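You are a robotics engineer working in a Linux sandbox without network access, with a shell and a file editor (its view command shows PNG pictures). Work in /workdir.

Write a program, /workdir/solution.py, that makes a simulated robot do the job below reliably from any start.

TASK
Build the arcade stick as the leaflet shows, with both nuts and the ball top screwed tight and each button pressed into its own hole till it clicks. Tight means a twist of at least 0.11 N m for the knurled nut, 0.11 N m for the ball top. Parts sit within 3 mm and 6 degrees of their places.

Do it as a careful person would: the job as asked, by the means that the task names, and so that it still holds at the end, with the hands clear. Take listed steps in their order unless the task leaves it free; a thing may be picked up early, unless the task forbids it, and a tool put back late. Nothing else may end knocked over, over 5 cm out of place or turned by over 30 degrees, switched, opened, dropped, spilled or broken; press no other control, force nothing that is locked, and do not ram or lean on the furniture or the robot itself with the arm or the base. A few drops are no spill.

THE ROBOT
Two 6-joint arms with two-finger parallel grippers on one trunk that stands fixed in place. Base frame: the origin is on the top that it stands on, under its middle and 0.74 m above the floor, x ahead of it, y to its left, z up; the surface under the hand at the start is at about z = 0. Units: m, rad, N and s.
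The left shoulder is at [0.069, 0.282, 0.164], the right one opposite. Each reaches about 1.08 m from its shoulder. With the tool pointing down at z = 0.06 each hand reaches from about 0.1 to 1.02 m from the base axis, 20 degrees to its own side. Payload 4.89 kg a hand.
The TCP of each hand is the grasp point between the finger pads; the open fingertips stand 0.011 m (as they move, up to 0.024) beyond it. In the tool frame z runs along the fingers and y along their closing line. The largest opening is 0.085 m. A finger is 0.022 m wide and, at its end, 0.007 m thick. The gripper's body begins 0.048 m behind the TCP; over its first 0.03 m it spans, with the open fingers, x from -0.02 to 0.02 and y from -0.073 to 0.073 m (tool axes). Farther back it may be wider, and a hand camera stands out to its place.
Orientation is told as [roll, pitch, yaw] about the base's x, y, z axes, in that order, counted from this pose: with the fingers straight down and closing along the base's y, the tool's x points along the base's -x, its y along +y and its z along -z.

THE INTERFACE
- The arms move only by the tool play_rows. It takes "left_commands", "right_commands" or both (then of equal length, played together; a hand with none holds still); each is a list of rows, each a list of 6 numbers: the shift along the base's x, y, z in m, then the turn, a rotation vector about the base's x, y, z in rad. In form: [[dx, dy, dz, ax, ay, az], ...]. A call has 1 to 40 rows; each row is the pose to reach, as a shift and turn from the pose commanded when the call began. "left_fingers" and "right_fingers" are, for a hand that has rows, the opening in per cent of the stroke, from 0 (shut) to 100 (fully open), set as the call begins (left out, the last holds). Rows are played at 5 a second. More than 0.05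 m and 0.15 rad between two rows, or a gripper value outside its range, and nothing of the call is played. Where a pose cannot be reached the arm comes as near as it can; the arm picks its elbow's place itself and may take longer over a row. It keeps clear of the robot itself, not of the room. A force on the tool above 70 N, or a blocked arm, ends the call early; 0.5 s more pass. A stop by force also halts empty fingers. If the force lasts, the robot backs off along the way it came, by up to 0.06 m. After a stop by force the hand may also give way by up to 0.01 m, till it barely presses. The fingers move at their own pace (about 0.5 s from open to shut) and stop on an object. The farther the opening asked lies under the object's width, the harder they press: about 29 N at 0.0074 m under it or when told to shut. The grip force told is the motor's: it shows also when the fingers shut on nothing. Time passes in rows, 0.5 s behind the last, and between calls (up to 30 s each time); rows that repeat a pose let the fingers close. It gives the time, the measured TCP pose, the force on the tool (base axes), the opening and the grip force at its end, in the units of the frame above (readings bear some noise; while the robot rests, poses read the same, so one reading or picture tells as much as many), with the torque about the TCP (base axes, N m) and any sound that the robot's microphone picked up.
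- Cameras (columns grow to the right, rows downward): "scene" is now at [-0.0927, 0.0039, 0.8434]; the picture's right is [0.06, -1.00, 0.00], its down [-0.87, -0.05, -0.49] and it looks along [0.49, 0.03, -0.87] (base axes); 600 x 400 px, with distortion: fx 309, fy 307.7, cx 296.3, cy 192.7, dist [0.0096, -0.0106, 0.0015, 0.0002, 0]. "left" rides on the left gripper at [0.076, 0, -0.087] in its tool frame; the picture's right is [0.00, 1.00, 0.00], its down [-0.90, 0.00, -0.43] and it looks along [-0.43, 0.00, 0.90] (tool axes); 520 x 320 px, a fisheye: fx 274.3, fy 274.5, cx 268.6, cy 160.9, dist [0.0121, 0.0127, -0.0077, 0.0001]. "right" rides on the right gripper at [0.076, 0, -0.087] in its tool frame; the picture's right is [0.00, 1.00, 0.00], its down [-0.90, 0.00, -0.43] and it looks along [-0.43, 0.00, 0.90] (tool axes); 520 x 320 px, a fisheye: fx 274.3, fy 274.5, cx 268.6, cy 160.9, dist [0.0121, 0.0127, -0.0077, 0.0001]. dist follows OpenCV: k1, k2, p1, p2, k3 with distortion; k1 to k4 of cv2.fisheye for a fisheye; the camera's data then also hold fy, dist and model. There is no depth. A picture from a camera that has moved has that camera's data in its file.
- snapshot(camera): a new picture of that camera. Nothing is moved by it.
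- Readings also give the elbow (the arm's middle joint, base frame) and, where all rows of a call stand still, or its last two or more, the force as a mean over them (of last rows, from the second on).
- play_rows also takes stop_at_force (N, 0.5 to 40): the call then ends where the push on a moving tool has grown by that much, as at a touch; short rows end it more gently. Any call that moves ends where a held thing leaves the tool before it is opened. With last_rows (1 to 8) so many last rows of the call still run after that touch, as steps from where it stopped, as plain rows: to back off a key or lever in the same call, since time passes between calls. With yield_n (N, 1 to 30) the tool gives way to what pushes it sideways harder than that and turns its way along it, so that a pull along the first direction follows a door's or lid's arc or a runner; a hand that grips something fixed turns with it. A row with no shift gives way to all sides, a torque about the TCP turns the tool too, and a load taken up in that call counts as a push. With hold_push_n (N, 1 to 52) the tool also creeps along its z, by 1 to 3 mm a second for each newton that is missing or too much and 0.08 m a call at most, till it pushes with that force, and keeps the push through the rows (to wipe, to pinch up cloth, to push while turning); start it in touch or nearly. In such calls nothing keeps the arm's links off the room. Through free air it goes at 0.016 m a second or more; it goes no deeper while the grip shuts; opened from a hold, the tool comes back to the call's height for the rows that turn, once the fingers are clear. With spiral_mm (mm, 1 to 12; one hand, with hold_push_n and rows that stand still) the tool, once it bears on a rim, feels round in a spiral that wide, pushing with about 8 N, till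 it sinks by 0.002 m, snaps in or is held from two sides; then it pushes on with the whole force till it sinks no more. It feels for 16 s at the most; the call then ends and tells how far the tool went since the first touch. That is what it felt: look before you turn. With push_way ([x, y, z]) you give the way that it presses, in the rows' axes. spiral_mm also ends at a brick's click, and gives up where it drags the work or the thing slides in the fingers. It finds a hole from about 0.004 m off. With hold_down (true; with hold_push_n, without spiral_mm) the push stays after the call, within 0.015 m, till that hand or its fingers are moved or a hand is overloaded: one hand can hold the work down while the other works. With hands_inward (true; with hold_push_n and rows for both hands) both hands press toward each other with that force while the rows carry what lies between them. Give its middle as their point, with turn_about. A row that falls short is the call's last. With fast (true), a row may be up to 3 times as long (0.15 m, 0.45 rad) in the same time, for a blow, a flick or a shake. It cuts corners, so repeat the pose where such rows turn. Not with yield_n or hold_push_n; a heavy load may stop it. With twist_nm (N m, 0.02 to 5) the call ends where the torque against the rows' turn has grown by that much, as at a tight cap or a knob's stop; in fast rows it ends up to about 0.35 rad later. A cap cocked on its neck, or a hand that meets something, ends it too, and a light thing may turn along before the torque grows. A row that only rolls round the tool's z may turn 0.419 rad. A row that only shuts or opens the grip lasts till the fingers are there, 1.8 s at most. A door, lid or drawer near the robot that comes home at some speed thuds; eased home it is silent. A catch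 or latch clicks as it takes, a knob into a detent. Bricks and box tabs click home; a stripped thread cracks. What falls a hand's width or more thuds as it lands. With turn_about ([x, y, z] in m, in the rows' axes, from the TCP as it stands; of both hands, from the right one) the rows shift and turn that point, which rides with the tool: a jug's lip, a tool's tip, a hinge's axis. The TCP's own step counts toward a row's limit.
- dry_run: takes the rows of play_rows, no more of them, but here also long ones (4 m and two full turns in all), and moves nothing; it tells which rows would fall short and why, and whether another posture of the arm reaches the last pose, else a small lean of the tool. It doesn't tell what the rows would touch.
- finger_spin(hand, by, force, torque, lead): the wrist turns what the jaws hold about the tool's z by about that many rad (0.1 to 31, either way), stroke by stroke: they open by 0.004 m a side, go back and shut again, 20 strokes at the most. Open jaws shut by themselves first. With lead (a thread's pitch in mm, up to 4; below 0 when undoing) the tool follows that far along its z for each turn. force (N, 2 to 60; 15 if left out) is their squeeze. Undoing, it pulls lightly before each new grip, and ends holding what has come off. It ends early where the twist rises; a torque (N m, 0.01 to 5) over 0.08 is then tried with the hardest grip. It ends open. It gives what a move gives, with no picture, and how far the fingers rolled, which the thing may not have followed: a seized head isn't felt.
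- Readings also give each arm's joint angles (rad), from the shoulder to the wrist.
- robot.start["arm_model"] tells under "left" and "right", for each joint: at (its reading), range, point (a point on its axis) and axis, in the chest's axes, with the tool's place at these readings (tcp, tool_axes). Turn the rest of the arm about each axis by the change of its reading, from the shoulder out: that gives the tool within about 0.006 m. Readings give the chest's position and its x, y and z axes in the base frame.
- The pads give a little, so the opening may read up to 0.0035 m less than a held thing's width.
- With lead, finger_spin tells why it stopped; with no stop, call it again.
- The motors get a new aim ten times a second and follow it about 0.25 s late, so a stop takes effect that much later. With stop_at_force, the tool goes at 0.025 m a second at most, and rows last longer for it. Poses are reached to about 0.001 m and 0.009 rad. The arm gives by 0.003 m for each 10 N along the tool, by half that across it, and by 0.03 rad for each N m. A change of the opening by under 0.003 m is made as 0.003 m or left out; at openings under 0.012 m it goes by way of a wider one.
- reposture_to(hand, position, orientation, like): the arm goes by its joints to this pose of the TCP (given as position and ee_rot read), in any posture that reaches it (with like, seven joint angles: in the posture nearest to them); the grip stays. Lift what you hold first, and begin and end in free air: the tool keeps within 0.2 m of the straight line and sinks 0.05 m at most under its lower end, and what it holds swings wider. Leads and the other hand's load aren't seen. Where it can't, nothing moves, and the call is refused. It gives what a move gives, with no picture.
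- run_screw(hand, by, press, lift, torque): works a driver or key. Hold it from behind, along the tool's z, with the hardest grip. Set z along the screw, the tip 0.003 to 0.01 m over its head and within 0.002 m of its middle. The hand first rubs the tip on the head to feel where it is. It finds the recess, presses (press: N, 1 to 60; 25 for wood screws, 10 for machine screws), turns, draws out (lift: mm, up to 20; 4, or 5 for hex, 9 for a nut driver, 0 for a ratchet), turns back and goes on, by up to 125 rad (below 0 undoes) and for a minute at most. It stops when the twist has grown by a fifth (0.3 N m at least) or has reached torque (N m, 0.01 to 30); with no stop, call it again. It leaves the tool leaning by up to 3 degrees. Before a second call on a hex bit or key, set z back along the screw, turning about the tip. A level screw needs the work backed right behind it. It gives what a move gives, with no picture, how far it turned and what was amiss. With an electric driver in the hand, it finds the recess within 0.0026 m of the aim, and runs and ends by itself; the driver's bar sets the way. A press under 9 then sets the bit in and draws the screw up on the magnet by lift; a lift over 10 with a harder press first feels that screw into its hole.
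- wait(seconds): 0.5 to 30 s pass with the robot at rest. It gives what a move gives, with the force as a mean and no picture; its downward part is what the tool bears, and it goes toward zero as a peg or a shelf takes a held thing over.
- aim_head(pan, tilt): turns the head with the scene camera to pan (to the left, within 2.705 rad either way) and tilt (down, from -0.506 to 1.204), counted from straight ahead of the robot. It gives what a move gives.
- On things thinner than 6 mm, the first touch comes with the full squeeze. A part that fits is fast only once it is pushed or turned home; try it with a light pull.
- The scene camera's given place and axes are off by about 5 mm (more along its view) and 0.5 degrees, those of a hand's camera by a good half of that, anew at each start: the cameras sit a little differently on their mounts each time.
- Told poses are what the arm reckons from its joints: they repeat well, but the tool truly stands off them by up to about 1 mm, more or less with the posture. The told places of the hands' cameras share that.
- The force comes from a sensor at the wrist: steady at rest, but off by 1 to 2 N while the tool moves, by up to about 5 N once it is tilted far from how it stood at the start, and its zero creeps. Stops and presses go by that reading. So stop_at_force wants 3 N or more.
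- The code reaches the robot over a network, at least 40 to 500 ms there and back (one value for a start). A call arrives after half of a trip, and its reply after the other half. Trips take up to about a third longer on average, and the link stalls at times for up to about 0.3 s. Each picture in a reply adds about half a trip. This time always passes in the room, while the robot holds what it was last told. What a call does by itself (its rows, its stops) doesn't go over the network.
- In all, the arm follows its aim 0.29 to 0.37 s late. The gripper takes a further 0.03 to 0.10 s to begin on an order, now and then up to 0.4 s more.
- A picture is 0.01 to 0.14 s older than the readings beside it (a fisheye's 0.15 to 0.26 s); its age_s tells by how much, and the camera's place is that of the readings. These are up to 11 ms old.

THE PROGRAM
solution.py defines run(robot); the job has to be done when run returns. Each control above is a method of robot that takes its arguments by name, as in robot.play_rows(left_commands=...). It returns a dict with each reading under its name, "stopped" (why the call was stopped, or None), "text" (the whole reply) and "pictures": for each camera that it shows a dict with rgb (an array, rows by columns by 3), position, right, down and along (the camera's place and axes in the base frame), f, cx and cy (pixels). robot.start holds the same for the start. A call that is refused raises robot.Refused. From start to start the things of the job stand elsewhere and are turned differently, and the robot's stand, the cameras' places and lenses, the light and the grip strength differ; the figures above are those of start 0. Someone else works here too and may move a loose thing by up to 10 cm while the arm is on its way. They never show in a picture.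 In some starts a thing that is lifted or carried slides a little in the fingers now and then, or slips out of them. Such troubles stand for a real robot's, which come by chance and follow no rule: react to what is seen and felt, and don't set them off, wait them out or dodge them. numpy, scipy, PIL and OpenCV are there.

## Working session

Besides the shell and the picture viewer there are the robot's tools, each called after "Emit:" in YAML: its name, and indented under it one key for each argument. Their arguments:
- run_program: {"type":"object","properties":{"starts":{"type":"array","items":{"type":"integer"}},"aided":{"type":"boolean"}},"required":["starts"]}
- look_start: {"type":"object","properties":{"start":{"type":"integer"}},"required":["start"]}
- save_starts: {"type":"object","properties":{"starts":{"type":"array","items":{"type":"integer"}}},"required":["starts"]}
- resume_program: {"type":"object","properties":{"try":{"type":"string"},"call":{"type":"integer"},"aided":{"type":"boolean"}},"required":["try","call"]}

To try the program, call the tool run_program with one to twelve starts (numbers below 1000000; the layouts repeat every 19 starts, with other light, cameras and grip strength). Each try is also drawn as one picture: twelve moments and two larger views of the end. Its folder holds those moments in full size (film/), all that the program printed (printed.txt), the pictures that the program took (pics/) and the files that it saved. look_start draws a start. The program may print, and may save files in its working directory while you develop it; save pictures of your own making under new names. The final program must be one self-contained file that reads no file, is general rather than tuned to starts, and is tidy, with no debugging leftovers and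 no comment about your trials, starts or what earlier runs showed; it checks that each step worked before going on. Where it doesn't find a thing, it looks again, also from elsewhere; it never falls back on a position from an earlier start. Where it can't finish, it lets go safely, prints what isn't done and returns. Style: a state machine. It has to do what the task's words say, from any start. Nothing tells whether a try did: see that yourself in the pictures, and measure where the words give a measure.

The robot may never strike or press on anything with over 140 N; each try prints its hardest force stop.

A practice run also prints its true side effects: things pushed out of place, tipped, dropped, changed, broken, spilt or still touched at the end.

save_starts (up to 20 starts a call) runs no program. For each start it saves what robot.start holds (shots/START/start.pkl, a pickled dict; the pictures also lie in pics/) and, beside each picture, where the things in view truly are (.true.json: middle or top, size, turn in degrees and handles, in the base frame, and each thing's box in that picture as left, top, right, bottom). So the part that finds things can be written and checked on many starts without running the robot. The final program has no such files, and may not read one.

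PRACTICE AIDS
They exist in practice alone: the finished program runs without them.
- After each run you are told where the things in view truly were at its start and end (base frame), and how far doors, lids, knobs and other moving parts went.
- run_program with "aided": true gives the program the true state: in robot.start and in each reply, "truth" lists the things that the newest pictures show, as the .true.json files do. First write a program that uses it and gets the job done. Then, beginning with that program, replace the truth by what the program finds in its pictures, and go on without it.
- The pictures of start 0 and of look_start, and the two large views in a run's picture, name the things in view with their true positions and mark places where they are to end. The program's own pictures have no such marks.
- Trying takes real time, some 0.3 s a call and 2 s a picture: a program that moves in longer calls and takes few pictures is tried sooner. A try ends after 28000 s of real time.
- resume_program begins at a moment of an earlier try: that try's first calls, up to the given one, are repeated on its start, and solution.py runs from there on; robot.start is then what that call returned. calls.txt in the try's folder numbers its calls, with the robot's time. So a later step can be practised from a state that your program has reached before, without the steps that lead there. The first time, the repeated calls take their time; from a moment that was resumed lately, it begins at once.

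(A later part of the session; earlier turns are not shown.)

```bash
cd /workdir; ls dev; wc -l dev/s*.py; cat dev/build.sh; cat dev/ed.py; ls runs | tail -30
```

```text
base.py
build.sh
cal0_left.pkl
cal0_right.pkl
calib0.py
devjob.py
e1.py
e2.py
e3.py
e4.py
ed.py
last.sh
lg.sh
old
pv.py
s1_core.py
s2_parts.py
s3_room.py
s4_arm.py
s5_plan.py
s6_job.py
s9_dev.py
t1.py
t2.py
table.py
vis.py
x1.py
zoom.py
   298 dev/s1_core.py
   262 dev/s2_parts.py
   261 dev/s3_room.py
   235 dev/s4_arm.py
   203 dev/s5_plan.py
   592 dev/s6_job.py
    97 dev/s9_dev.py
  1948 total
#!/bin/sh
# build.sh            -> final;  build.sh dev "nospin=True" -> with logging
cd /workdir; cat dev/s1_core.py dev/s2_parts.py dev/s3_room.py dev/s4_arm.py dev/s5_plan.py dev/s6_job.py > solution.py
if [ "$1" = dev ]; then sed "s/^#OPT/OPT.update($2)/" dev/s9_dev.py >> solution.py; fi
python3 -m py_compile solution.py
def edit(p, *pairs):
    p='/workdir/dev/'+p; s=open(p).read()
    for a,b in pairs:
        if isinstance(a,tuple):
            i=s.index(a[0]); j=s.index(a[1],i) if a[1] else len(s); s=s[:i]+b+s[j:]
        else:
            assert a in s,(p,a); s=s.replace(a,b)
    open(p,'w').write(s)
020_start10
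020_start16
020_start2
020_start5
020_start7
021_start19
021_start21
021_start24
021_start26
021_start33
021_start36
023_start21
023_start27
023_start3801
023_start3803
023_start3805
023_start3806
023_start3810
023_start3812
023_start3814
023_start3816
023_start3817
023_start3818
024_start0
024_start11
024_start13
024_start15
024_start4
024_start8
025_start0
```

```bash
cd /workdir; cat dev/s6_job.py
```

```text
# ---------------------------------------------------------------- the job

# Heights are those of the part's foot over the panel, in mm: where it meets the top of what it goes on or
# in, how low it must get in the fingers and how low it may, and where it ends. `push` is the force (N) at
# which lowering ends, `lead` the pitch (mm) of its thread. A step without a spot goes on the lever's shaft.
Step = namedtuple("Step", "kind hole spot entry inside lowest seat push lead")
STEPS = ([Step(LEVER, None, WELL, 0, -27.5, -33, -29.5, 4, 0)]
         + [Step(NUT, None, WELL + [0, reach], 9, 8.3, 5, 2.5, 4, 0.7) for reach in (-STUD_REACH, STUD_REACH)]
         + [Step(COVER, None, None, 44, 27, 0, 2.5, 7, 0), Step(WASHER, None, None, 44, 27, 3, 2.5, 5, 0),
            Step(BALL, None, None, 44, 42.6, 38, 35, 4, 1.0)]
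         + [Step(BUTTONS[name], name, hole(name), 0, -3, -6.5, -20, 8, 0)
            for name in ("red", "yellow", "green", "start", "orange", "blue", "white")])
# The twist (N m) asked for, the least that will do where the pads slip, and how far (rad) a thread turns.
TIGHT, LEAST_TIGHT, THREAD_TURN = 0.18, 0.14, (31.0, 46.0)
BUTTON_TOP, MOST_PUSH = 0.008, 55.0
MOST_TROUBLES, MOST_REGRIPS, MOST_TIME = 14, 10, 9000.0

# Views of the case (yaw, height, tilt), and of the bench from the tray's middle (x, y to the side, yaw, tilt).
CASE_VIEWS = ((0.0, 0.14, 0.4), (1.0, 0.13, 0.0), (-0.6, 0.11, 0.0), (-2.2, 0.13, 0.0),
              (0.4, 0.17, 0.25), (-1.4, 0.16, 0.0), (2.0, 0.16, 0.0), (0.0, 0.16, 0.0))
BENCH_VIEWS = ((0.12, 0.14, 0, 0.2), (0.12, 0.34, 0, 0.1), (-0.02, 0.36, 0, 0.35), (-0.06, 0.33, 0, 0.8),
               (-0.06, 0.14, 0, 0.35))
OTHER_VIEWS = ((-0.05, 0.0, 0, 0.6), (0.12, 0.0, 0, 0.2), (0.20, 0.33, 0, -0.2), (0.12, 0.36, -1.57, 0.5),
               (-0.05, 0.36, -1.2, 0.6), (-0.13, 0.20, -0.9, 0.8), (0.0, 0.22, -1.57, 0.3), (-0.10, 0.42, -0.5, 0.9),
               (0.08, 0.08, 2.4, 0.0), (0.02, 0.15, 1.57, 0.3))
# Where one hand shows the ball to the other, from the tray's middle.
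MEETING = np.array([0.02, 0.0, 0.26])


class Progress:
    """What has been tried and reached in the present step."""

    def __init__(self):
        self.troubles = 0
        self.target = self.last_place = self.lookouts = self.shun = None
        self.refuted, self.set_downs, self.ball_axis = [], [], UP
        self.plumb = self.hole_seen = self.placed = self.fast = False
        self.turned = 0.0

    def is_screwed_home(self):
        """Whether the part got tight after as many turns as its thread has."""
        return self.fast and THREAD_TURN[0] < self.turned < THREAD_TURN[1]


class Job:
    """The state machine. Each state does one thing, checks it, and returns the next state."""

    def __init__(self, robot):
        self.robot, self.reply, self.pictures = robot, dict(robot.start), dict(robot.start["pictures"])
        self.arms = [Arm(self, hand) for hand in HANDS]
        self.arm, self.room, self.planner = self.arms[0], None, None
        self.steps, self.shaft, self.progress = list(STEPS), WELL, Progress()

    def call(self, name, **arguments):
        try:
            reply = getattr(self.robot, name)(**arguments)
        except self.robot.Refused as refusal:
            raise Trouble(f"{name} was refused: {refusal}") from None
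        self.reply = {**self.reply, "stopped": None, **reply}
        self.pictures.update(reply.get("pictures") or {})

    def run(self):
        state = self.orient
        while state:
            state = self.advance(state)

    def advance(self, state):
        try:
            return state()
        except (Trouble, ValueError) as trouble:
            print(f"{state.__name__}: {trouble}")
            self.progress.troubles += 1
            hopeless = self.progress.troubles >= MOST_TROUBLES or self.reply["time"] > MOST_TIME
            return self.finish if hopeless else self.recover

    # -- helpers

    @property
    def step(self):
        return self.steps[0]

    @property
    def wanted(self):
        return [step.kind for step in self.steps]

    @property
    def spot(self):
        return self.shaft if self.step.spot is None else self.step.spot

    def over_spot(self, height):
        """The middle of the step's part when its foot is this many mm over the panel."""
        return self.room.on_case([*self.spot, height * MM + self.step.kind.foot])

    def other(self, arm):
        return self.arms[arm is self.arms[0]]

    def nearer(self, point):
        return self.arms[bool(point[1] < self.room.tray.middle[1])]

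    def try_go(self, arm, position, attitude, opening=None):
        way = self.planner.allows(arm, position, attitude) and self.planner.route(arm, position, attitude, opening)
        if way:
            arm.follow(way, opening)
        return bool(way)

    def go(self, arm, position, attitude, opening=None, rises=1):
        """Goes to the pose or, with `rises`, to the first clear one of so many over it."""
        if not any(self.try_go(arm, position + 0.015 * rise * UP, attitude, opening) for rise in range(rises)):
            raise Trouble(f"no way for the {arm.hand} arm")

    def park(self, arm):
        """Takes the hand to where it waits; from a place too tight to plan in, it first feels its way out."""
        home = self.planner.home(arm)
        if arm.miss((home, np.eye(3))) > 10 and not self.try_go(arm, home, np.eye(3)):
            arm.touch(at_height(arm.aim, max(arm.aim[2], home[2])), 12, 5 * MM)
            arm.touch(arm.aim + at_height(home - arm.aim, 0.0).clip(-0.08, 0.08), 12, 5 * MM)
            self.go(arm, home, np.eye(3))

    def use(self, arm):
        self.park(self.other(arm))
        self.arm = arm

    def scan(self):
        view = self.arm.look()
        self.room.notice(view, self.wanted)
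        return view

    def scan_from(self, x, y, yaw, tilt):
        arm = self.arm
        position = at_height(self.room.tray.middle + [x, y * arm.side, 0.0], 0.2)
        return self.scan() if self.try_go(arm, position, leaning(yaw * arm.side, tilt), STROKE) else None

    def locate_case(self, view):
        """Measures the case anew, for it slides when worked on; tells whether the view shows enough of it."""
        room = self.room
        outline = panel_outline(room.filled, not room.fitted)
        pose, edges = fit_panel(view, room.case, outline)
        if len(edges[0]) < 45:
            score, pose = search_panel(view, room.filled, not room.fitted, room.case, (0.26, 0.26))
            pose, edges = fit_panel(view, pose, outline)
            if score < 0.6 or len(edges[0]) < 60:
                return False
        room.case = pose
        return True

    def case_views(self):
        """Views of the whole panel, one after the other, with the case measured in each."""
        arm, shown = self.arm, False
        for height, attitude in itertools.product((0.15, 0.19), self.attitudes_across()):
            position = at_height(self.room.case, height) + 0.03 * attitude[:, 0]
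            if self.try_go(arm, position, attitude, None if arm.held else STROKE):
                view = arm.look()
                if self.locate_case(view):
                    shown = True
                    yield view
        if not shown:
            raise Trouble("the case is not in sight")

    def attitudes_across(self):
        """The hand's two attitudes in which the fingers close along the case's length, the easier one first."""
        position = at_height(self.room.case, 0.1)
        return sorted((yawed(self.room.case[3] + side * math.pi / 2) for side in (1, -1)),
                      key=lambda attitude: self.planner.effort(self.arm, position, attitude))

    def working_attitude(self):
        """The hand's attitude over the step's place: for a button, one that clears what is on the case, and
        for the washer in hand, one that holds it level."""
        arm, step, position = self.arm, self.step, at_height(self.over_spot(0), 0.088)
        reliefs = self.planner.reliefs()
        lean = upright_axes(arm.held.axes[:, 2] if arm.held and step.kind is WASHER else UP).T
        attitudes = [yawed(k * math.pi / 12) for k in range(24)] if step.hole else self.attitudes_across()

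        def cost(attitude):
            near = crowding(reliefs, swept(position, attitude, step.kind.width + 0.01)) if step.hole else 0.0
            barred = not self.planner.allows(arm, position, attitude)
            return near + self.planner.effort(arm, position, attitude) + 20 * barred

        return min((attitude @ lean for attitude in attitudes), key=cost)

    def let_go(self, opening):
        self.arm.held = None
        self.arm.set_fingers(opening)

    # -- states: getting to know the bench

    def orient(self):
        """Finds the tray and the case with the head's camera."""
        view = View(self.pictures["scene"])
        tray = search_tray(view)
        score, case = search_panel(view, (), True, tray.middle, (0.3, 0.45))
        if tray.score < 0.45 or score < 0.7:
            turn_aside = self.progress.troubles % 3 - 1
            for arm in self.arms:
                arm.move([0.48, (0.28 + 0.03 * turn_aside) * arm.side, 0.34], np.eye(3))
            self.call("aim_head", pan=0.15 * turn_aside, tilt=1.05)
            self.call("snapshot", camera="scene")
            raise Trouble("the tray and the case are not both in sight")
        self.room = Room(tray, case, [arm.shoulder for arm in self.arms])
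        self.planner = Planner(self.room, self.arms)
        return self.calibrate

    def calibrate(self):
        """Measures how a hand's camera is mounted, on the case's holes and on the fingers."""
        arm = next(arm for arm in self.arms[::-1] if arm.mount is None)
        self.use(arm)
        self.park(arm)
        pictures, edges, biases, pose = [], [], [], self.room.case
        for yaw, height, tilt in CASE_VIEWS:
            position = at_height(pose, height) + (0.01 + 0.05 * tilt) * heading(yaw * arm.side)
            if len(pictures) < 4 and self.try_go(arm, position, leaning(yaw * arm.side, tilt), STROKE):
                view = arm.look()
                biases.append(view.eye - arm.attitude @ CAMERA_AT - arm.position)
                rough = search_panel(view, (), True, pose, (0.17, 0.17) if pictures else (0.26, 0.26))[1]
                rough, seen = fit_panel(view, rough, panel_outline((), True), free_height=True)
                if len(seen[0]) > 60:
                    pose, pictures, edges, attitude = rough, pictures + [view.picture], edges + [seen], arm.attitude
        if len(pictures) < 3:
            raise Trouble("the case is not in sight")
        pose, mount, miss = fit_mount(pictures, edges, pose)
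        if miss > 0.4:
            raise Trouble(f"the {arm.hand} camera's views of the case disagree")
        tray = self.room.tray
        self.room.set_tray(tray._replace(middle=tray.middle + at_height(pose - self.room.case, 0.0).clip(-0.015, 0.015)))
        self.room.case, arm.mount = pose, centred_mount(pictures, mount, attitude)
        arm.bias = at_height(np.mean(biases, axis=0), 0.0).clip(-2 * MM, 2 * MM)
        arm.sync()
        return self.survey

    def survey(self):
        """Looks over the arm's half of the bench."""
        views = [view for view in (self.scan_from(*place) for place in BENCH_VIEWS) if view]
        tray = self.room.tray
        if views:
            self.room.set_tray(fit(TRAY, views, tray.middle, tray.axes, freedom((8, 8, 0), (0, 0, 1)), (9, 6, 4, 2)))
        return self.calibrate if self.other(self.arm).mount is None else self.find

    # -- states: getting a part in hand

    def find(self):
        """Follows the best lead to the step's part, and measures the part from near by."""
        kind, progress = self.step.kind, self.progress
        leads = [lead for lead in self.room.leads(kind) if all(apart(lead.middle, old) > 0.01 for old in progress.refuted)]
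        if not leads or leads[0].score < (0.35 if progress.lookouts == [] else 0.45):
            return self.search
        lead = leads[0]
        progress.refuted.append(lead.middle)
        if progress.last_place is None:
            progress.last_place = lead.middle
        seen = self.examine(lead)
        self.room.forget(lead.middle, kind)
        if seen is None:
            return self.find
        self.room.forget(seen.middle)
        self.room.loose.append(seen)
        progress.target, progress.last_place, progress.lookouts, progress.refuted = seen, seen.middle, None, []
        in_place = np.linalg.norm(seen.middle - self.over_spot(self.step.seat)) < 3 * MM and seen.axes[2, 2] > 0.9
        return self.judge if in_place else self.pick

    def examine(self, lead):
        """The part as three near views show it, or None if the lead was false."""
        kind, views = lead.kind, []
        standing = lead if kind is LEVER else lead._replace(axes=np.eye(3))
        for arm in (self.nearer(lead.middle), self.other(self.nearer(lead.middle))):
            self.use(arm)
            try:
                grasp, way = self.planner.best(arm, self.planner.grasps(arm, standing, self.progress.shun))
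                break
            except Trouble:
                continue
        else:
            return None
        for offset in ((0.025, 0.05, 0.01), (0.025, -0.05, 0.01), (0.05, 0, 0.02), (0, 0, 0.05)):
            if len(views) < 2 and self.try_go(arm, way[-1][0] + grasp.attitude @ offset, grasp.attitude, grasp.opening):
                views.append(self.scan())
        self.go(arm, way[-1][0], grasp.attitude, grasp.opening, rises=3)
        views.append(self.scan())
        near = [seen for seen in self.room.leads(kind) if apart(seen.middle, lead.middle) < 0.025]
        least = 0.38 if self.progress.troubles < 4 else 0.3
        seen = self.room.identify(near[0] if near else lead, views, self.wanted, least)
        if seen and kind is BALL:
            way_in, clear = max((ball_hole(view, seen.middle) for view in views), key=lambda found: found[1])
            seen = seen._replace(axes=upright_axes(-way_in if clear > 0.3 else self.progress.ball_axis))
        return seen

    def search(self):
        """Looks from one more place: first about where the part was last, then all over the bench."""
        progress = self.progress
        if progress.lookouts is None:
            last = self.room.tray.middle if progress.last_place is None else progress.last_place
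            arm, (x, y, _) = self.nearer(last), last - self.room.tray.middle
            progress.lookouts = [(arm, x + ahead, abs(y) + aside, 0.0, tilt) for ahead, aside, tilt in
                                 ((0.04, 0, 0.1), (-0.03, 0.06, 0.35), (0.10, -0.06, 0.0))]
            progress.lookouts += [(each, *place) for each in (arm, self.other(arm)) for place in BENCH_VIEWS + OTHER_VIEWS]
        if not progress.lookouts:
            progress.lookouts, progress.refuted, self.room.mislaid = None, [], self.step.kind
            progress.troubles += 3
            raise Trouble(f"the {self.step.kind.name} is nowhere to be seen")
< truncated lines 300-308 >
...   grasp, way = self.planner.best(arm, self.planner.grasps(arm, seen, progress.shun))
        arm.follow(way, grasp.opening)
        if lies_flat(seen):
            arm.pinch(grasp.position, seen.kind.width)
        else:
            arm.reach_in(grasp.position)
            arm.set_fingers(0.0)
        if abs(arm.width - seen.kind.width) > 2.5 * MM and (seen.axes[2, 2] > 0.9 or arm.width < 0.6 * seen.kind.width):
            raise Trouble(f"the fingers closed to {arm.width / MM:.1f} mm on the {seen.kind.name}")
        held = arm.to_hand(seen)
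        arm.held = held._replace(middle=held.middle * [1, 0, 1])
        progress.plumb = grasp.attitude[2, 2] > 0.999 and abs(arm.width - seen.kind.width) < 2.2 * MM
        self.room.forget(seen.middle)
        if arm.touch(arm.aim + 0.008 * UP, 9, 4 * MM):
            self.let_go(grasp.opening)
            progress.refuted.append(seen.middle)
            raise Trouble(f"what was taken for the {seen.kind.name} is stuck")
        arm.move(arm.aim + 0.042 * UP, step=0.02)
        if seen.kind is BALL:
            return self.inspect
        return self.carry if seen.kind is WASHER or progress.plumb and is_square(arm.held) else self.set_down

    def inspect(self):
        """Shows the ball's underside to the other hand's camera, to see where its hole is."""
        arm, viewer, progress = self.arm, self.other(self.arm), self.progress
        side, meeting, found = arm.side * math.pi / 2, self.room.tray.middle + MEETING, []
        for attitude in (leaning(side, 1.1), leaning(-side, -0.35)):
            self.go(arm, meeting - attitude @ arm.held.middle, attitude)
            if not found:
                facing = leaning(side, -1.0)
                self.go(viewer, meeting + [0, -0.19 * arm.side, 0.01] - facing @ CAMERA_AT, facing, STROKE)
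            for view in (viewer.look(), arm.look(past_load=False)):
                ball = fit(BALL, [view], arm.to_base(arm.held).middle, np.eye(3), freedom((4, 4, 4)), (12, 7, 4, 2, 2))
                way_in, clear = ball_hole(view, ball.middle)
                found.append((clear * (ball.score > 0.35), len(found), -way_in @ arm.attitude))
            if max(found)[0] > 0.3:
                break
        viewer.move(viewer.aim + [0, -0.06 * arm.side, 0.03])
        self.park(viewer)
        clear, _, axis = max(found)
        progress.hole_seen = clear > 0.3
        arm.held = arm.held._replace(axes=upright_axes(axis if progress.hole_seen else UP))
        return self.carry if progress.hole_seen and progress.plumb and is_square(arm.held) else self.set_down

    def set_down(self):
        """Stands the part on a free spot, to take it again squarely; the washer is too thin for that."""
        arm, progress, kind = self.arm, self.progress, self.arm.held.kind
        for _ in range(3):
            pose, way = self.planner.best(arm, self.planner.set_downs(arm, progress.set_downs))
            arm.follow(way)
            points = swept(pose.position, pose.attitude, pose.opening)
            expected = crowding(self.planner.reliefs(), points)
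            self.scan()
            if crowding(self.planner.reliefs(), points) < expected + 4:
                break
        arm.reach_in(pose.position + 0.02 * pose.attitude[:, 2])
        arm.touch(pose.position, 3)
        left = arm.to_base(arm.held)
        self.let_go(pose.opening)
        arm.move(pose.position + APPROACH * pose.attitude[:, 2], step=0.02)
        if kind is BALL:
            progress.ball_axis = left.axes[:, 2] if left.axes[2, 2] < 0.9 else UP
            progress.shun = None if progress.hole_seen else pose.attitude[:, 1]
        self.room.loose.append(left._replace(score=0.9))
        progress.last_place = left.middle
        progress.set_downs.append(left.middle)
        if len(progress.set_downs) > MOST_REGRIPS:
            raise Trouble(f"the {kind.name} will not stand")
        return self.find

    # -- states: putting it in its place

    def carry(self):
        """Brings the part over its place; measures that place, and whether the part has slid in the fingers."""
        arm, step, before = self.arm, self.step, self.over_spot(0)
        attitude = self.working_attitude()
        position = self.over_spot(step.entry + 20) - attitude @ arm.held.middle
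        self.go(arm, position + attitude[:, 0] * (0.03 if step.hole else 0.0), attitude, rises=7)
        if not self.locate_case(arm.look()):
            next(self.case_views())
            self.go(arm, position, attitude, rises=7)
            arm.look()
        if apart(before, self.over_spot(0)) > 5 * MM:
            return self.carry
        seen = arm.load_seen()
        if seen.score > 0.35 and apart(seen.middle, arm.held.middle) > 2.5 * MM:
            print(f"carry: the {step.kind.name} has slid in the fingers")
            if step.kind is not WASHER:
                return self.set_down
            arm.held = seen
        return self.insert

    def insert(self):
        """Lowers the part onto or into its place, and checks by the depth that it went in."""
        arm, step, held = self.arm, self.step, self.arm.held
        attitude = arm.aim_attitude
        if step.kind is LEVER:
            attitude = yawed(wrap(self.room.case[3] - math.atan2(*(attitude @ held.axes)[1::-1, 0]), math.pi)) @ attitude
        level = self.over_spot(0) - attitude @ held.middle
        lowest, inside = level[2] + step.lowest * MM, level[2] + step.inside * MM
        arm.move(at_height(level, arm.aim[2]), attitude, rest=0)
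        arm.settle(level + (step.entry + 8) * MM * UP, attitude)
        self.progress.placed, self.progress.fast, self.progress.turned = True, False, 0.0
        touched = arm.touch(at_height(level, lowest), step.push)
        if inside < arm.position[2] < level[2] + max(step.entry + 3, 12) * MM:
            arm.feel_around()
            inside += MM
            if not step.lead and lowest + 3 * MM < arm.position[2] < inside:
                arm.touch(at_height(arm.aim, lowest), step.push)
        height = arm.position[2]
        beside = not touched or height < lowest or apart(arm.position, level) > 3.5 * MM
        if height > inside or step.lead and beside:
            arm.move(at_height(arm.aim, level[2] + (step.entry + 20) * MM), step=0.01)
            raise Trouble(f"the {step.kind.name} stopped at {(height - level[2]) / MM:.1f} mm")
        return self.screw if step.lead else self.release

    def screw(self):
        """Turns the part on till it is tight."""
        arm, step, progress = self.arm, self.step, self.progress
        arm.held, height = None, arm.position[2]
        for _ in range(4):
            twist = TIGHT if progress.turned < THREAD_TURN[1] - 4 else LEAST_TIGHT
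            self.call("finger_spin", hand=arm.hand, by=31, lead=step.lead, torque=twist)
            arm.sync()
            rolled, text = float(self.reply["fingers rolled"]), self.reply["text"]
            progress.turned += rolled
            progress.fast = "rose to the torque" in text
            if progress.fast:
                arm.move(arm.aim + 0.04 * UP, step=0.02)
                return self.verify
            if "nothing" in text or progress.turned > 1.5 * THREAD_TURN[1]:
                break
            height -= min(rolled, THREAD_TURN[1] - progress.turned + rolled) * step.lead * MM / (2 * math.pi)
            if arm.position[2] < height - MM:
                arm.move(at_height(arm.aim, height))
        raise Trouble(f"the {step.kind.name} does not get tight")

    def release(self):
        arm = self.arm
        self.let_go(self.step.kind.width + 0.008)
        arm.move(arm.aim + (0.015 if self.step.hole else 0.05) * UP, step=0.02)
        return self.press if self.step.hole else self.slide_down if self.step.kind is WASHER else self.verify

    def slide_down(self):
        """Strokes down both sides of the cover, in case the washer has caught on it."""
        arm, opening = self.arm, COVER.width + 0.009
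        bottom = self.room.on_case([*self.spot, 0.007 + tip_depth(opening)])
        self.go(arm, bottom + 0.055 * UP, self.working_attitude(), opening, rises=3)
        arm.settle(bottom + 0.055 * UP, arm.aim_attitude)
        arm.touch(bottom, 8, 4 * MM)
        arm.move(bottom + 0.055 * UP, step=0.02)
        return self.verify

    def press(self):
        """Presses the button with the shut fingertips, harder and harder, till it clicks."""
        arm, name = self.arm, self.step.kind.name
        top = self.room.on_case([*self.spot, BUTTON_TOP + tip_depth(0.0)])
        arm.move(opening=0.0, rest=3)
        arm.settle(top + 0.012 * UP, arm.aim_attitude)
        free = arm.read("contact_force")
        if not arm.touch(top - 0.003 * UP, 3) or arm.position[2] > top[2] + 0.005:
            self.progress.placed = False
            self.room.mislaid = self.step.kind
            raise Trouble(f"the {name} is not in its hole")
        while True:
            clicked = "snap" in self.reply["text"] or "click" in self.reply["text"]
            push = arm.read("contact_force") - free
            if clicked or push[2] > MOST_PUSH or self.reply["stopped"] and push[2] > 30 or arm.aim[2] < top[2] - 0.03:
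                break
            arm.play([(arm.aim + at_height(push * 0.1 * MM, -2.5 * MM), arm.aim_attitude)])
        proud = arm.position[2] - top[2]
        arm.follow(arm.line(at_height(arm.aim, top[2] + 0.03), arm.aim_attitude, 0.01))
        self.progress.fast = abs(proud) < 2 * MM and (clicked or push[2] > MOST_PUSH and proud < 0.8 * MM)
        if not self.progress.fast:
            raise Trouble(f"the {name} did not click home ({proud / MM:.1f} mm proud)")
        return self.verify

    def verify(self):
        """Looks, if need be from several sides, whether the part is at its place."""
        step, kind, progress = self.step, self.step.kind, self.progress
        for view in self.case_views():
            if step.hole and (kind.colour == "black" or shows_colour(view, kind.colour, self.over_spot(-6))):
                return self.judge
            if not step.hole:
                most = 0.0 if kind is LEVER else (step.entry - step.seat) * MM
                progress.target = self.room.on_spot(view, kind, self.over_spot(step.seat), most)
                if progress.target or progress.is_screwed_home():
                    return self.judge
        return self.missing

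    def judge(self):
        """Decides what is still to be done to a part that is at its place."""
        step, progress = self.step, self.progress
        progress.placed = True
        if step.hole:
            return self.next_step if progress.fast else self.reach_button
        if progress.is_screwed_home():
            return self.next_step
        down = progress.target.middle[2] < self.over_spot(step.seat + (6.0 if step.kind is COVER else 2.5))[2]
        if step.lead:
            return self.next_step if down and progress.fast else self.regrip
        return self.next_step if down else self.pick

    def next_step(self):
        """Books the step as done."""
        step, room = self.step, self.room
        if step.kind is LEVER:
            self.shaft = localised(room.case, self.progress.target.middle)
        room.fitted.append((step.kind, np.array([*self.spot, step.seat * MM + step.kind.foot])))
        room.filled |= {step.hole} - {None}
        room.loose = [seen for seen in room.loose if not room.over_case(seen.middle)]
        self.steps.pop(0)
        room.mislaid, self.progress = room.mislaid if room.mislaid in self.wanted else None, Progress()
        return self.find if self.steps else self.finish

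    # -- states: trouble and the end

    def missing(self):
        """Turns to looking for a part that is not in its place, on the case too."""
        self.progress.placed = self.progress.fast = False
        self.progress.last_place, self.room.mislaid = self.over_spot(0), self.step.kind
        raise Trouble(f"the {self.step.kind.name} is not in its place")

    def reach_button(self):
        """Comes over a button that lies loose in its hole."""
        self.go(self.arm, self.room.on_case([*self.spot, 0.055]), self.working_attitude(), 0.0, rises=5)
        return self.press

    def regrip(self):
        """Comes down around a threaded part that is on but not home; one that jammed is undone first."""
        arm, step, kind, progress = self.arm, self.step, self.step.kind, self.progress
        position = at_height(self.over_spot(0), progress.target.middle[2] + kind.level - kind.reach + tip_depth(kind.width))
        self.go(arm, position + 0.04 * UP, self.working_attitude(), kind.width + 0.012, rises=4)
        arm.reach_in(position)
        if not progress.fast:
            return self.screw
        self.call("finger_spin", hand=arm.hand, by=-min(31.0, progress.turned + 2 * math.pi), lead=-step.lead, force=30)
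        progress.fast, progress.turned = False, 0.0
        raise Trouble(f"the {kind.name} had jammed on its thread")

    def recover(self):
        """Gets the hand clear, and takes the work up again where that makes sense."""
        if self.room is None:
            return self.orient
        arm, progress = self.arm, self.progress
        for each in self.arms:
            each.sync()
        lost = arm.has_lost_hold()
        if lost:
            progress.last_place, progress.lookouts, self.room.mislaid = arm.position, None, arm.held.kind
            progress.placed, arm.held = apart(arm.position, self.over_spot(0)) < 0.04, None
        if not arm.held and arm.read("grip_force") > 5 and arm.width > 2 * MM:
            arm.set_fingers(arm.width + 0.008)
        if arm.aim[2] < 0.13:
            arm.touch(arm.aim + 0.04 * arm.aim_attitude[:, 2], 12, 5 * MM)
        if progress.troubles % 5 == 4:
            self.park(arm)
        if any(each.mount is None for each in self.arms):
            return self.calibrate
        if arm.held:
            progress.placed = False
            self.park(self.other(arm))
            return self.carry if arm.held.kind is WASHER else self.set_down
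        if progress.placed:
            return self.slide_down if self.step.kind is WASHER else self.verify
        return self.search if lost else self.find

    def put_away(self):
        if self.arm.held:
            self.set_down()

    def finish(self):
        """Puts down what is still held, takes the hands clear, and says what is left to do."""
        actions = [self.recover, self.put_away] * bool(self.steps)
        actions += [functools.partial(self.park, arm) for arm in (self.arm, self.other(self.arm))]
        for action in actions if self.room else ():
            try:
                action()
            except (Trouble, ValueError) as trouble:
                print(f"finish: {trouble}")
        print("Not done: " + ", ".join(kind.name for kind in self.wanted) if self.steps else "The arcade stick is built.")


def run(robot):
    Job(robot).run()
```

```bash
cd /workdir; sed -n 296,312p dev/s6_job.py; cat dev/s4_arm.py
```

```text
        if not progress.lookouts:
            progress.lookouts, progress.refuted, self.room.mislaid = None, [], self.step.kind
            progress.troubles += 3
            raise Trouble(f"the {self.step.kind.name} is nowhere to be seen")
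        arm, *place = progress.lookouts.pop(0)
        self.use(arm)
        self.scan_from(*place)
        return self.find

    def pick(self):
        """Takes the part, and checks that it is between the pads and comes up freely."""
        arm, progress, seen = self.arm, self.progress, self.progress.target
        grasp, way = self.planner.best(arm, self.planner.grasps(arm, seen, progress.shun))
        arm.follow(way, grasp.opening)
        if lies_flat(seen):
            arm.pinch(grasp.position, seen.kind.width)
        else:


# ---------------------------------------------------------------- an arm

UPPER_ARM, FOREARM, WRIST_OFFSET, WRIST_LINK, HAND_LENGTH = 0.425, 0.392, 0.134, 0.100, 0.242
ROLL_LIMIT = 2.9
HAND_SPHERES = np.array([(0, 0, 130, 55), (-80, 0, 95, 40), (0, 45, 55, 35), (0, -45, 55, 35),
                         (0, 40, 0, 22), (0, -40, 0, 22), (0, 0, -10, 22)]) * MM


class Arm:
    """One arm, with the pose that it was last told, its camera's measured mounting, and the `bias` by which
    its readings differ from the place that is given for its camera."""

    def __init__(self, job, hand):
        self.job, self.hand, self.side = job, hand, SIDE[hand]
        self.shoulder = np.array(job.reply["chest position"]) + job.reply["arm_model"][hand]["point"][0]
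        self.mount, self.bias, self.held, self.bumps = None, np.zeros(3), None, []
        self.sync()

    def read(self, name):
        return np.array(self.job.reply[f"{self.hand}_{name}"], float)

    @property
    def position(self):
        return self.read("position") + self.bias

    @property
    def attitude(self):
        return Rotation.from_euler("xyz", self.read("ee_rot")).as_matrix()

    @property
    def width(self):
        return float(self.read("width"))

    def sync(self, share=1.0):
        """Moves the reckoned commanded pose toward the measured one."""
        if share == 1.0:
            self.aim, self.aim_attitude = self.position, self.attitude
        else:
            self.aim = self.aim + share * (self.position - self.aim)
            self.aim_attitude = turn(share * turn_vector(self.attitude @ self.aim_attitude.T)) @ self.aim_attitude

    # -- kinematics

    def wrist_frame(self, position, back):
        """The wrist's middle, the arm's plane and the axis from which the hand's roll is counted."""
        wrist = position + HAND_LENGTH * back
        out = (wrist - self.shoulder)[:2]
        pan = math.atan2(out[1], out[0]) + self.side * math.asin(min(1.0, WRIST_OFFSET / np.linalg.norm(out)))
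        return wrist, pan, unit(np.cross(heading(pan + math.pi / 2), back))

    def roll(self, position, attitude):
        zero = self.wrist_frame(position, attitude[:, 2])[2]
        return math.atan2(np.cross(zero, attitude[:, 0]) @ attitude[:, 2], zero @ attitude[:, 0])

    def rolled(self, position, back, roll):
        ahead = turn(back * roll) @ self.wrist_frame(position, back)[2]
        return np.stack([ahead, np.cross(back, ahead), back], 1)

    def links(self, position, attitude):
        """Points along the forearm and the wrist, or None where the arm cannot take the pose."""
        wrist, pan, zero = self.wrist_frame(position, attitude[:, 2])
        across = heading(pan + math.pi / 2)
        knuckle = wrist - WRIST_LINK * zero
        reach, rise = (knuckle - self.shoulder) @ heading(pan), knuckle[2] - self.shoulder[2]
        span = math.hypot(reach, rise)
        if (not 0.14 < span < 0.80 or abs(attitude[:, 2] @ across) > 0.93
                or apart(wrist, self.shoulder) < 0.235):
            return None
        lift = math.atan2(rise, reach) + math.acos((UPPER_ARM ** 2 + span ** 2 - FOREARM ** 2) / (2 * UPPER_ARM * span))
        elbow = self.shoulder + UPPER_ARM * (math.cos(lift) * heading(pan) + math.sin(lift) * UP)
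        end = knuckle + self.side * WRIST_OFFSET * across
        return np.vstack([np.linspace(elbow, end, 5), (end + knuckle) / 2, knuckle, wrist, wrist - 0.06 * attitude[:, 2]])

    def spheres(self, position, attitude):
        """The middles and the radii of spheres that roughly fill the arm and the hand."""
        links = self.links(position, attitude)
        links = np.empty((0, 3)) if links is None else links
        return (np.vstack([links, position + HAND_SPHERES[:, :3] @ attitude.T]),
                np.r_[np.full(len(links), LINK_RADIUS), HAND_SPHERES[:, 3]])

    def line(self, position, attitude, step=0.04, start=None):
        """Poses along a straight line; the hand rolls the way that keeps its wrist in range."""
        first, first_attitude = start or (self.aim, self.aim_attitude)
        rolls = self.roll(first, first_attitude), self.roll(position, attitude)
        count = max(1, math.ceil(np.linalg.norm(position - first) / step))
        if np.linalg.norm(turn_vector(attitude @ first_attitude.T)) < 0.03 and abs(rolls[1] - rolls[0]) < 2.0:
            return [(first + (position - first) * k / count, attitude) for k in range(1, count + 1)]
        while True:
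            poses = [(first, first_attitude)]
            for share in np.arange(1, count + 1) / count:
                place = first + (position - first) * share
                back = unit(first_attitude[:, 2] * (1 - share) + attitude[:, 2] * share)
                poses.append((place, self.rolled(place, back, rolls[0] * (1 - share) + rolls[1] * share)))
            most = max(np.linalg.norm(turn_vector(b[1] @ a[1].T)) for a, b in zip(poses, poses[1:]))
            if most < 0.14 or count > 120:
                return poses[1:]
            count = max(count + 1, math.ceil(count * most / 0.135))

    # -- moves

    def rows(self, poses):
        """The poses as shifts and turns from the commanded one, the turns growing on past a half turn."""
        rows, last = [], np.zeros(3)
        for position, attitude in poses:
            twist = turn_vector(attitude @ self.aim_attitude.T)
            last = min(twist, twist - 2 * math.pi * unit(twist), key=lambda v: np.linalg.norm(v - last))
            rows.append([float(v) for v in (*(position - self.aim), *last)])
        return rows

    def can(self, poses, onward=()):
        poses = poses[::-1][::math.ceil(len(poses) / 14)][::-1] + list(onward)
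        try:
            reply = self.job.robot.dry_run(**{f"{self.hand}_commands": self.rows(poses)})
        except self.job.robot.Refused:
            return False
        return "fall short" not in reply["text"]

    def play(self, poses, opening=None, **options):
        if opening is not None:
            options[f"{self.hand}_fingers"] = float(np.clip(100 * opening / STROKE, 0, 100))
        self.job.call("play_rows", **{f"{self.hand}_commands": self.rows(poses)}, **options)
        self.aim, self.aim_attitude = poses[-1]

    def follow(self, poses, opening=None, rest=1):
        """Moves through free air, and checks that the hand arrives."""
        start, poses = (self.aim, self.aim_attitude), poses + poses[-1:] * rest
        size = math.ceil(len(poses) / math.ceil(len(poses) / 22))
        for first in range(0, len(poses), size):
            self.play(poses[first:first + size], opening)
            stopped, miss = self.job.reply["stopped"], self.miss((self.aim, self.aim_attitude))
            if stopped or miss > 5:
                self.sync()
                if stopped and "held thing" not in stopped:
                    self.back_off([start] + poses[:first + size])
                raise Trouble(f"the {self.hand} arm stopped short ({stopped})")
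        self.sync(1.0 if miss > 1 else 0.3)

    def miss(self, pose):
        """How far the hand is from the pose, in units of its usual precision."""
        return max(np.linalg.norm(self.position - pose[0]) / MM,
                   np.linalg.norm(turn_vector(self.attitude @ pose[1].T)) / 0.008)

    def back_off(self, poses):
        """Notes where the wrist met something, and goes back a little along the way."""
        self.bumps.append(self.position + HAND_LENGTH * self.attitude[:, 2])
        earlier = poses[:1 + int(np.argmin([self.miss(pose) for pose in poses]))]
        self.play(self.line(*next((pose for pose in earlier[::-1] if self.miss(pose) > 40), poses[0]), 0.02))
        self.sync()

    def has_lost_hold(self):
        return self.held is not None and (self.width < 0.6 * self.held.kind.width or self.read("grip_force") < 3)

    def move(self, position=None, attitude=None, opening=None, step=0.04, rest=1):
        position = self.aim if position is None else np.asarray(position, float)
        attitude = self.aim_attitude if attitude is None else attitude
        self.follow(self.line(position, attitude, step), opening, rest)

    def settle(self, position, attitude):
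        """Goes to a near pose, and makes up for what is missing there."""
        self.move(position, attitude, step=0.02, rest=2)
        for _ in range(2):
            if apart(self.position, position) > 0.3 * MM:
                self.sync()
                self.move(position, attitude)

    def touch(self, position, force, step=2 * MM, gentle=0.0):
        """Goes straight toward the position, the last `gentle` m slowly; tells whether it ended at a touch."""
        near = (position + gentle * unit(self.aim - position), self.aim_attitude)
        poses = self.line(*near, step) + self.line(position, self.aim_attitude, 1.3 * MM, near)
        for first in range(0, len(poses), 40):
            self.play(poses[first:first + 40], stop_at_force=force)
            if self.job.reply["stopped"]:
                self.sync()
                if self.has_lost_hold():
                    raise Trouble(f"the {self.held.kind.name} left the fingers")
                return True
        if np.linalg.norm(self.position - position) > 4 * MM:
            self.sync()
            raise Trouble(f"the {self.hand} arm stopped short")
        return False

    def reach_in(self, position):
        """Goes straight to a position among other things, where it should touch none of them."""
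        if self.touch(position, 8, 4 * MM, gentle=0.010):
            self.bumps.append(position + HAND_LENGTH * self.aim_attitude[:, 2])
            raise Trouble(f"something is in the {self.hand} hand's way")

    def pinch(self, position, width):
        """Feels for the floor about the position, and closes the fingertips along it onto a thin part."""
        self.reach_in(position + 0.006 * UP)
        if not self.touch(position - 0.004 * UP, 3, 1.3 * MM):
            raise Trouble("the floor is not where it was seen")
        self.move(self.aim + (tip_depth(width) - tip_depth(self.width)) * self.aim_attitude[:, 2], rest=2)
        for squeeze in (0.0, 3.4 * MM):
            self.set_fingers(width - squeeze)

    def feel_around(self):
        """Lets a part that bears on a rim feel its way in."""
        self.play([(self.aim, self.aim_attitude)] * 5, hold_push_n=5, spiral_mm=2)
        self.sync()

    def set_fingers(self, opening):
        self.play([(self.aim, self.aim_attitude)] * 4, opening)

    # -- what the hand holds and sees

    def to_base(self, seen):
        return seen._replace(middle=self.position + self.attitude @ seen.middle, axes=self.attitude @ seen.axes)

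    def to_hand(self, seen):
        return seen._replace(middle=(seen.middle - self.position) @ self.attitude, axes=self.attitude.T @ seen.axes)

    def points(self, opening=None):
        """Points on the hand and on what it holds, in its own axes."""
        return np.vstack([hand_points(opening or self.width), *(blocks_of(self.held) if self.held else [])])

    def look(self, past_load=True):
        self.job.call("snapshot", camera=self.hand)
        return self.view(past_load)

    def load_seen(self):
        """The held part, in the hand's axes, as the last picture shows it."""
        held, moves = self.to_base(self.held), freedom((5, 0, 0), axes=self.attitude)
        return self.to_hand(fit(held.kind, [self.view(False)], held.middle, held.axes, moves, (14, 8, 4, 2, 2)))

    def view(self, past_load=True):
        """The last picture, without the fingers and, if so asked, without what they hold."""
        view = View(self.job.pictures[self.hand], self.mount)
        for side in (1, -1):
            view.mask(self.position + finger_points(self.width, side) @ self.attitude.T)
        if self.held and past_load:
            view.mask(blocks_of(self.to_base(self.held))[0])
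        return view
```

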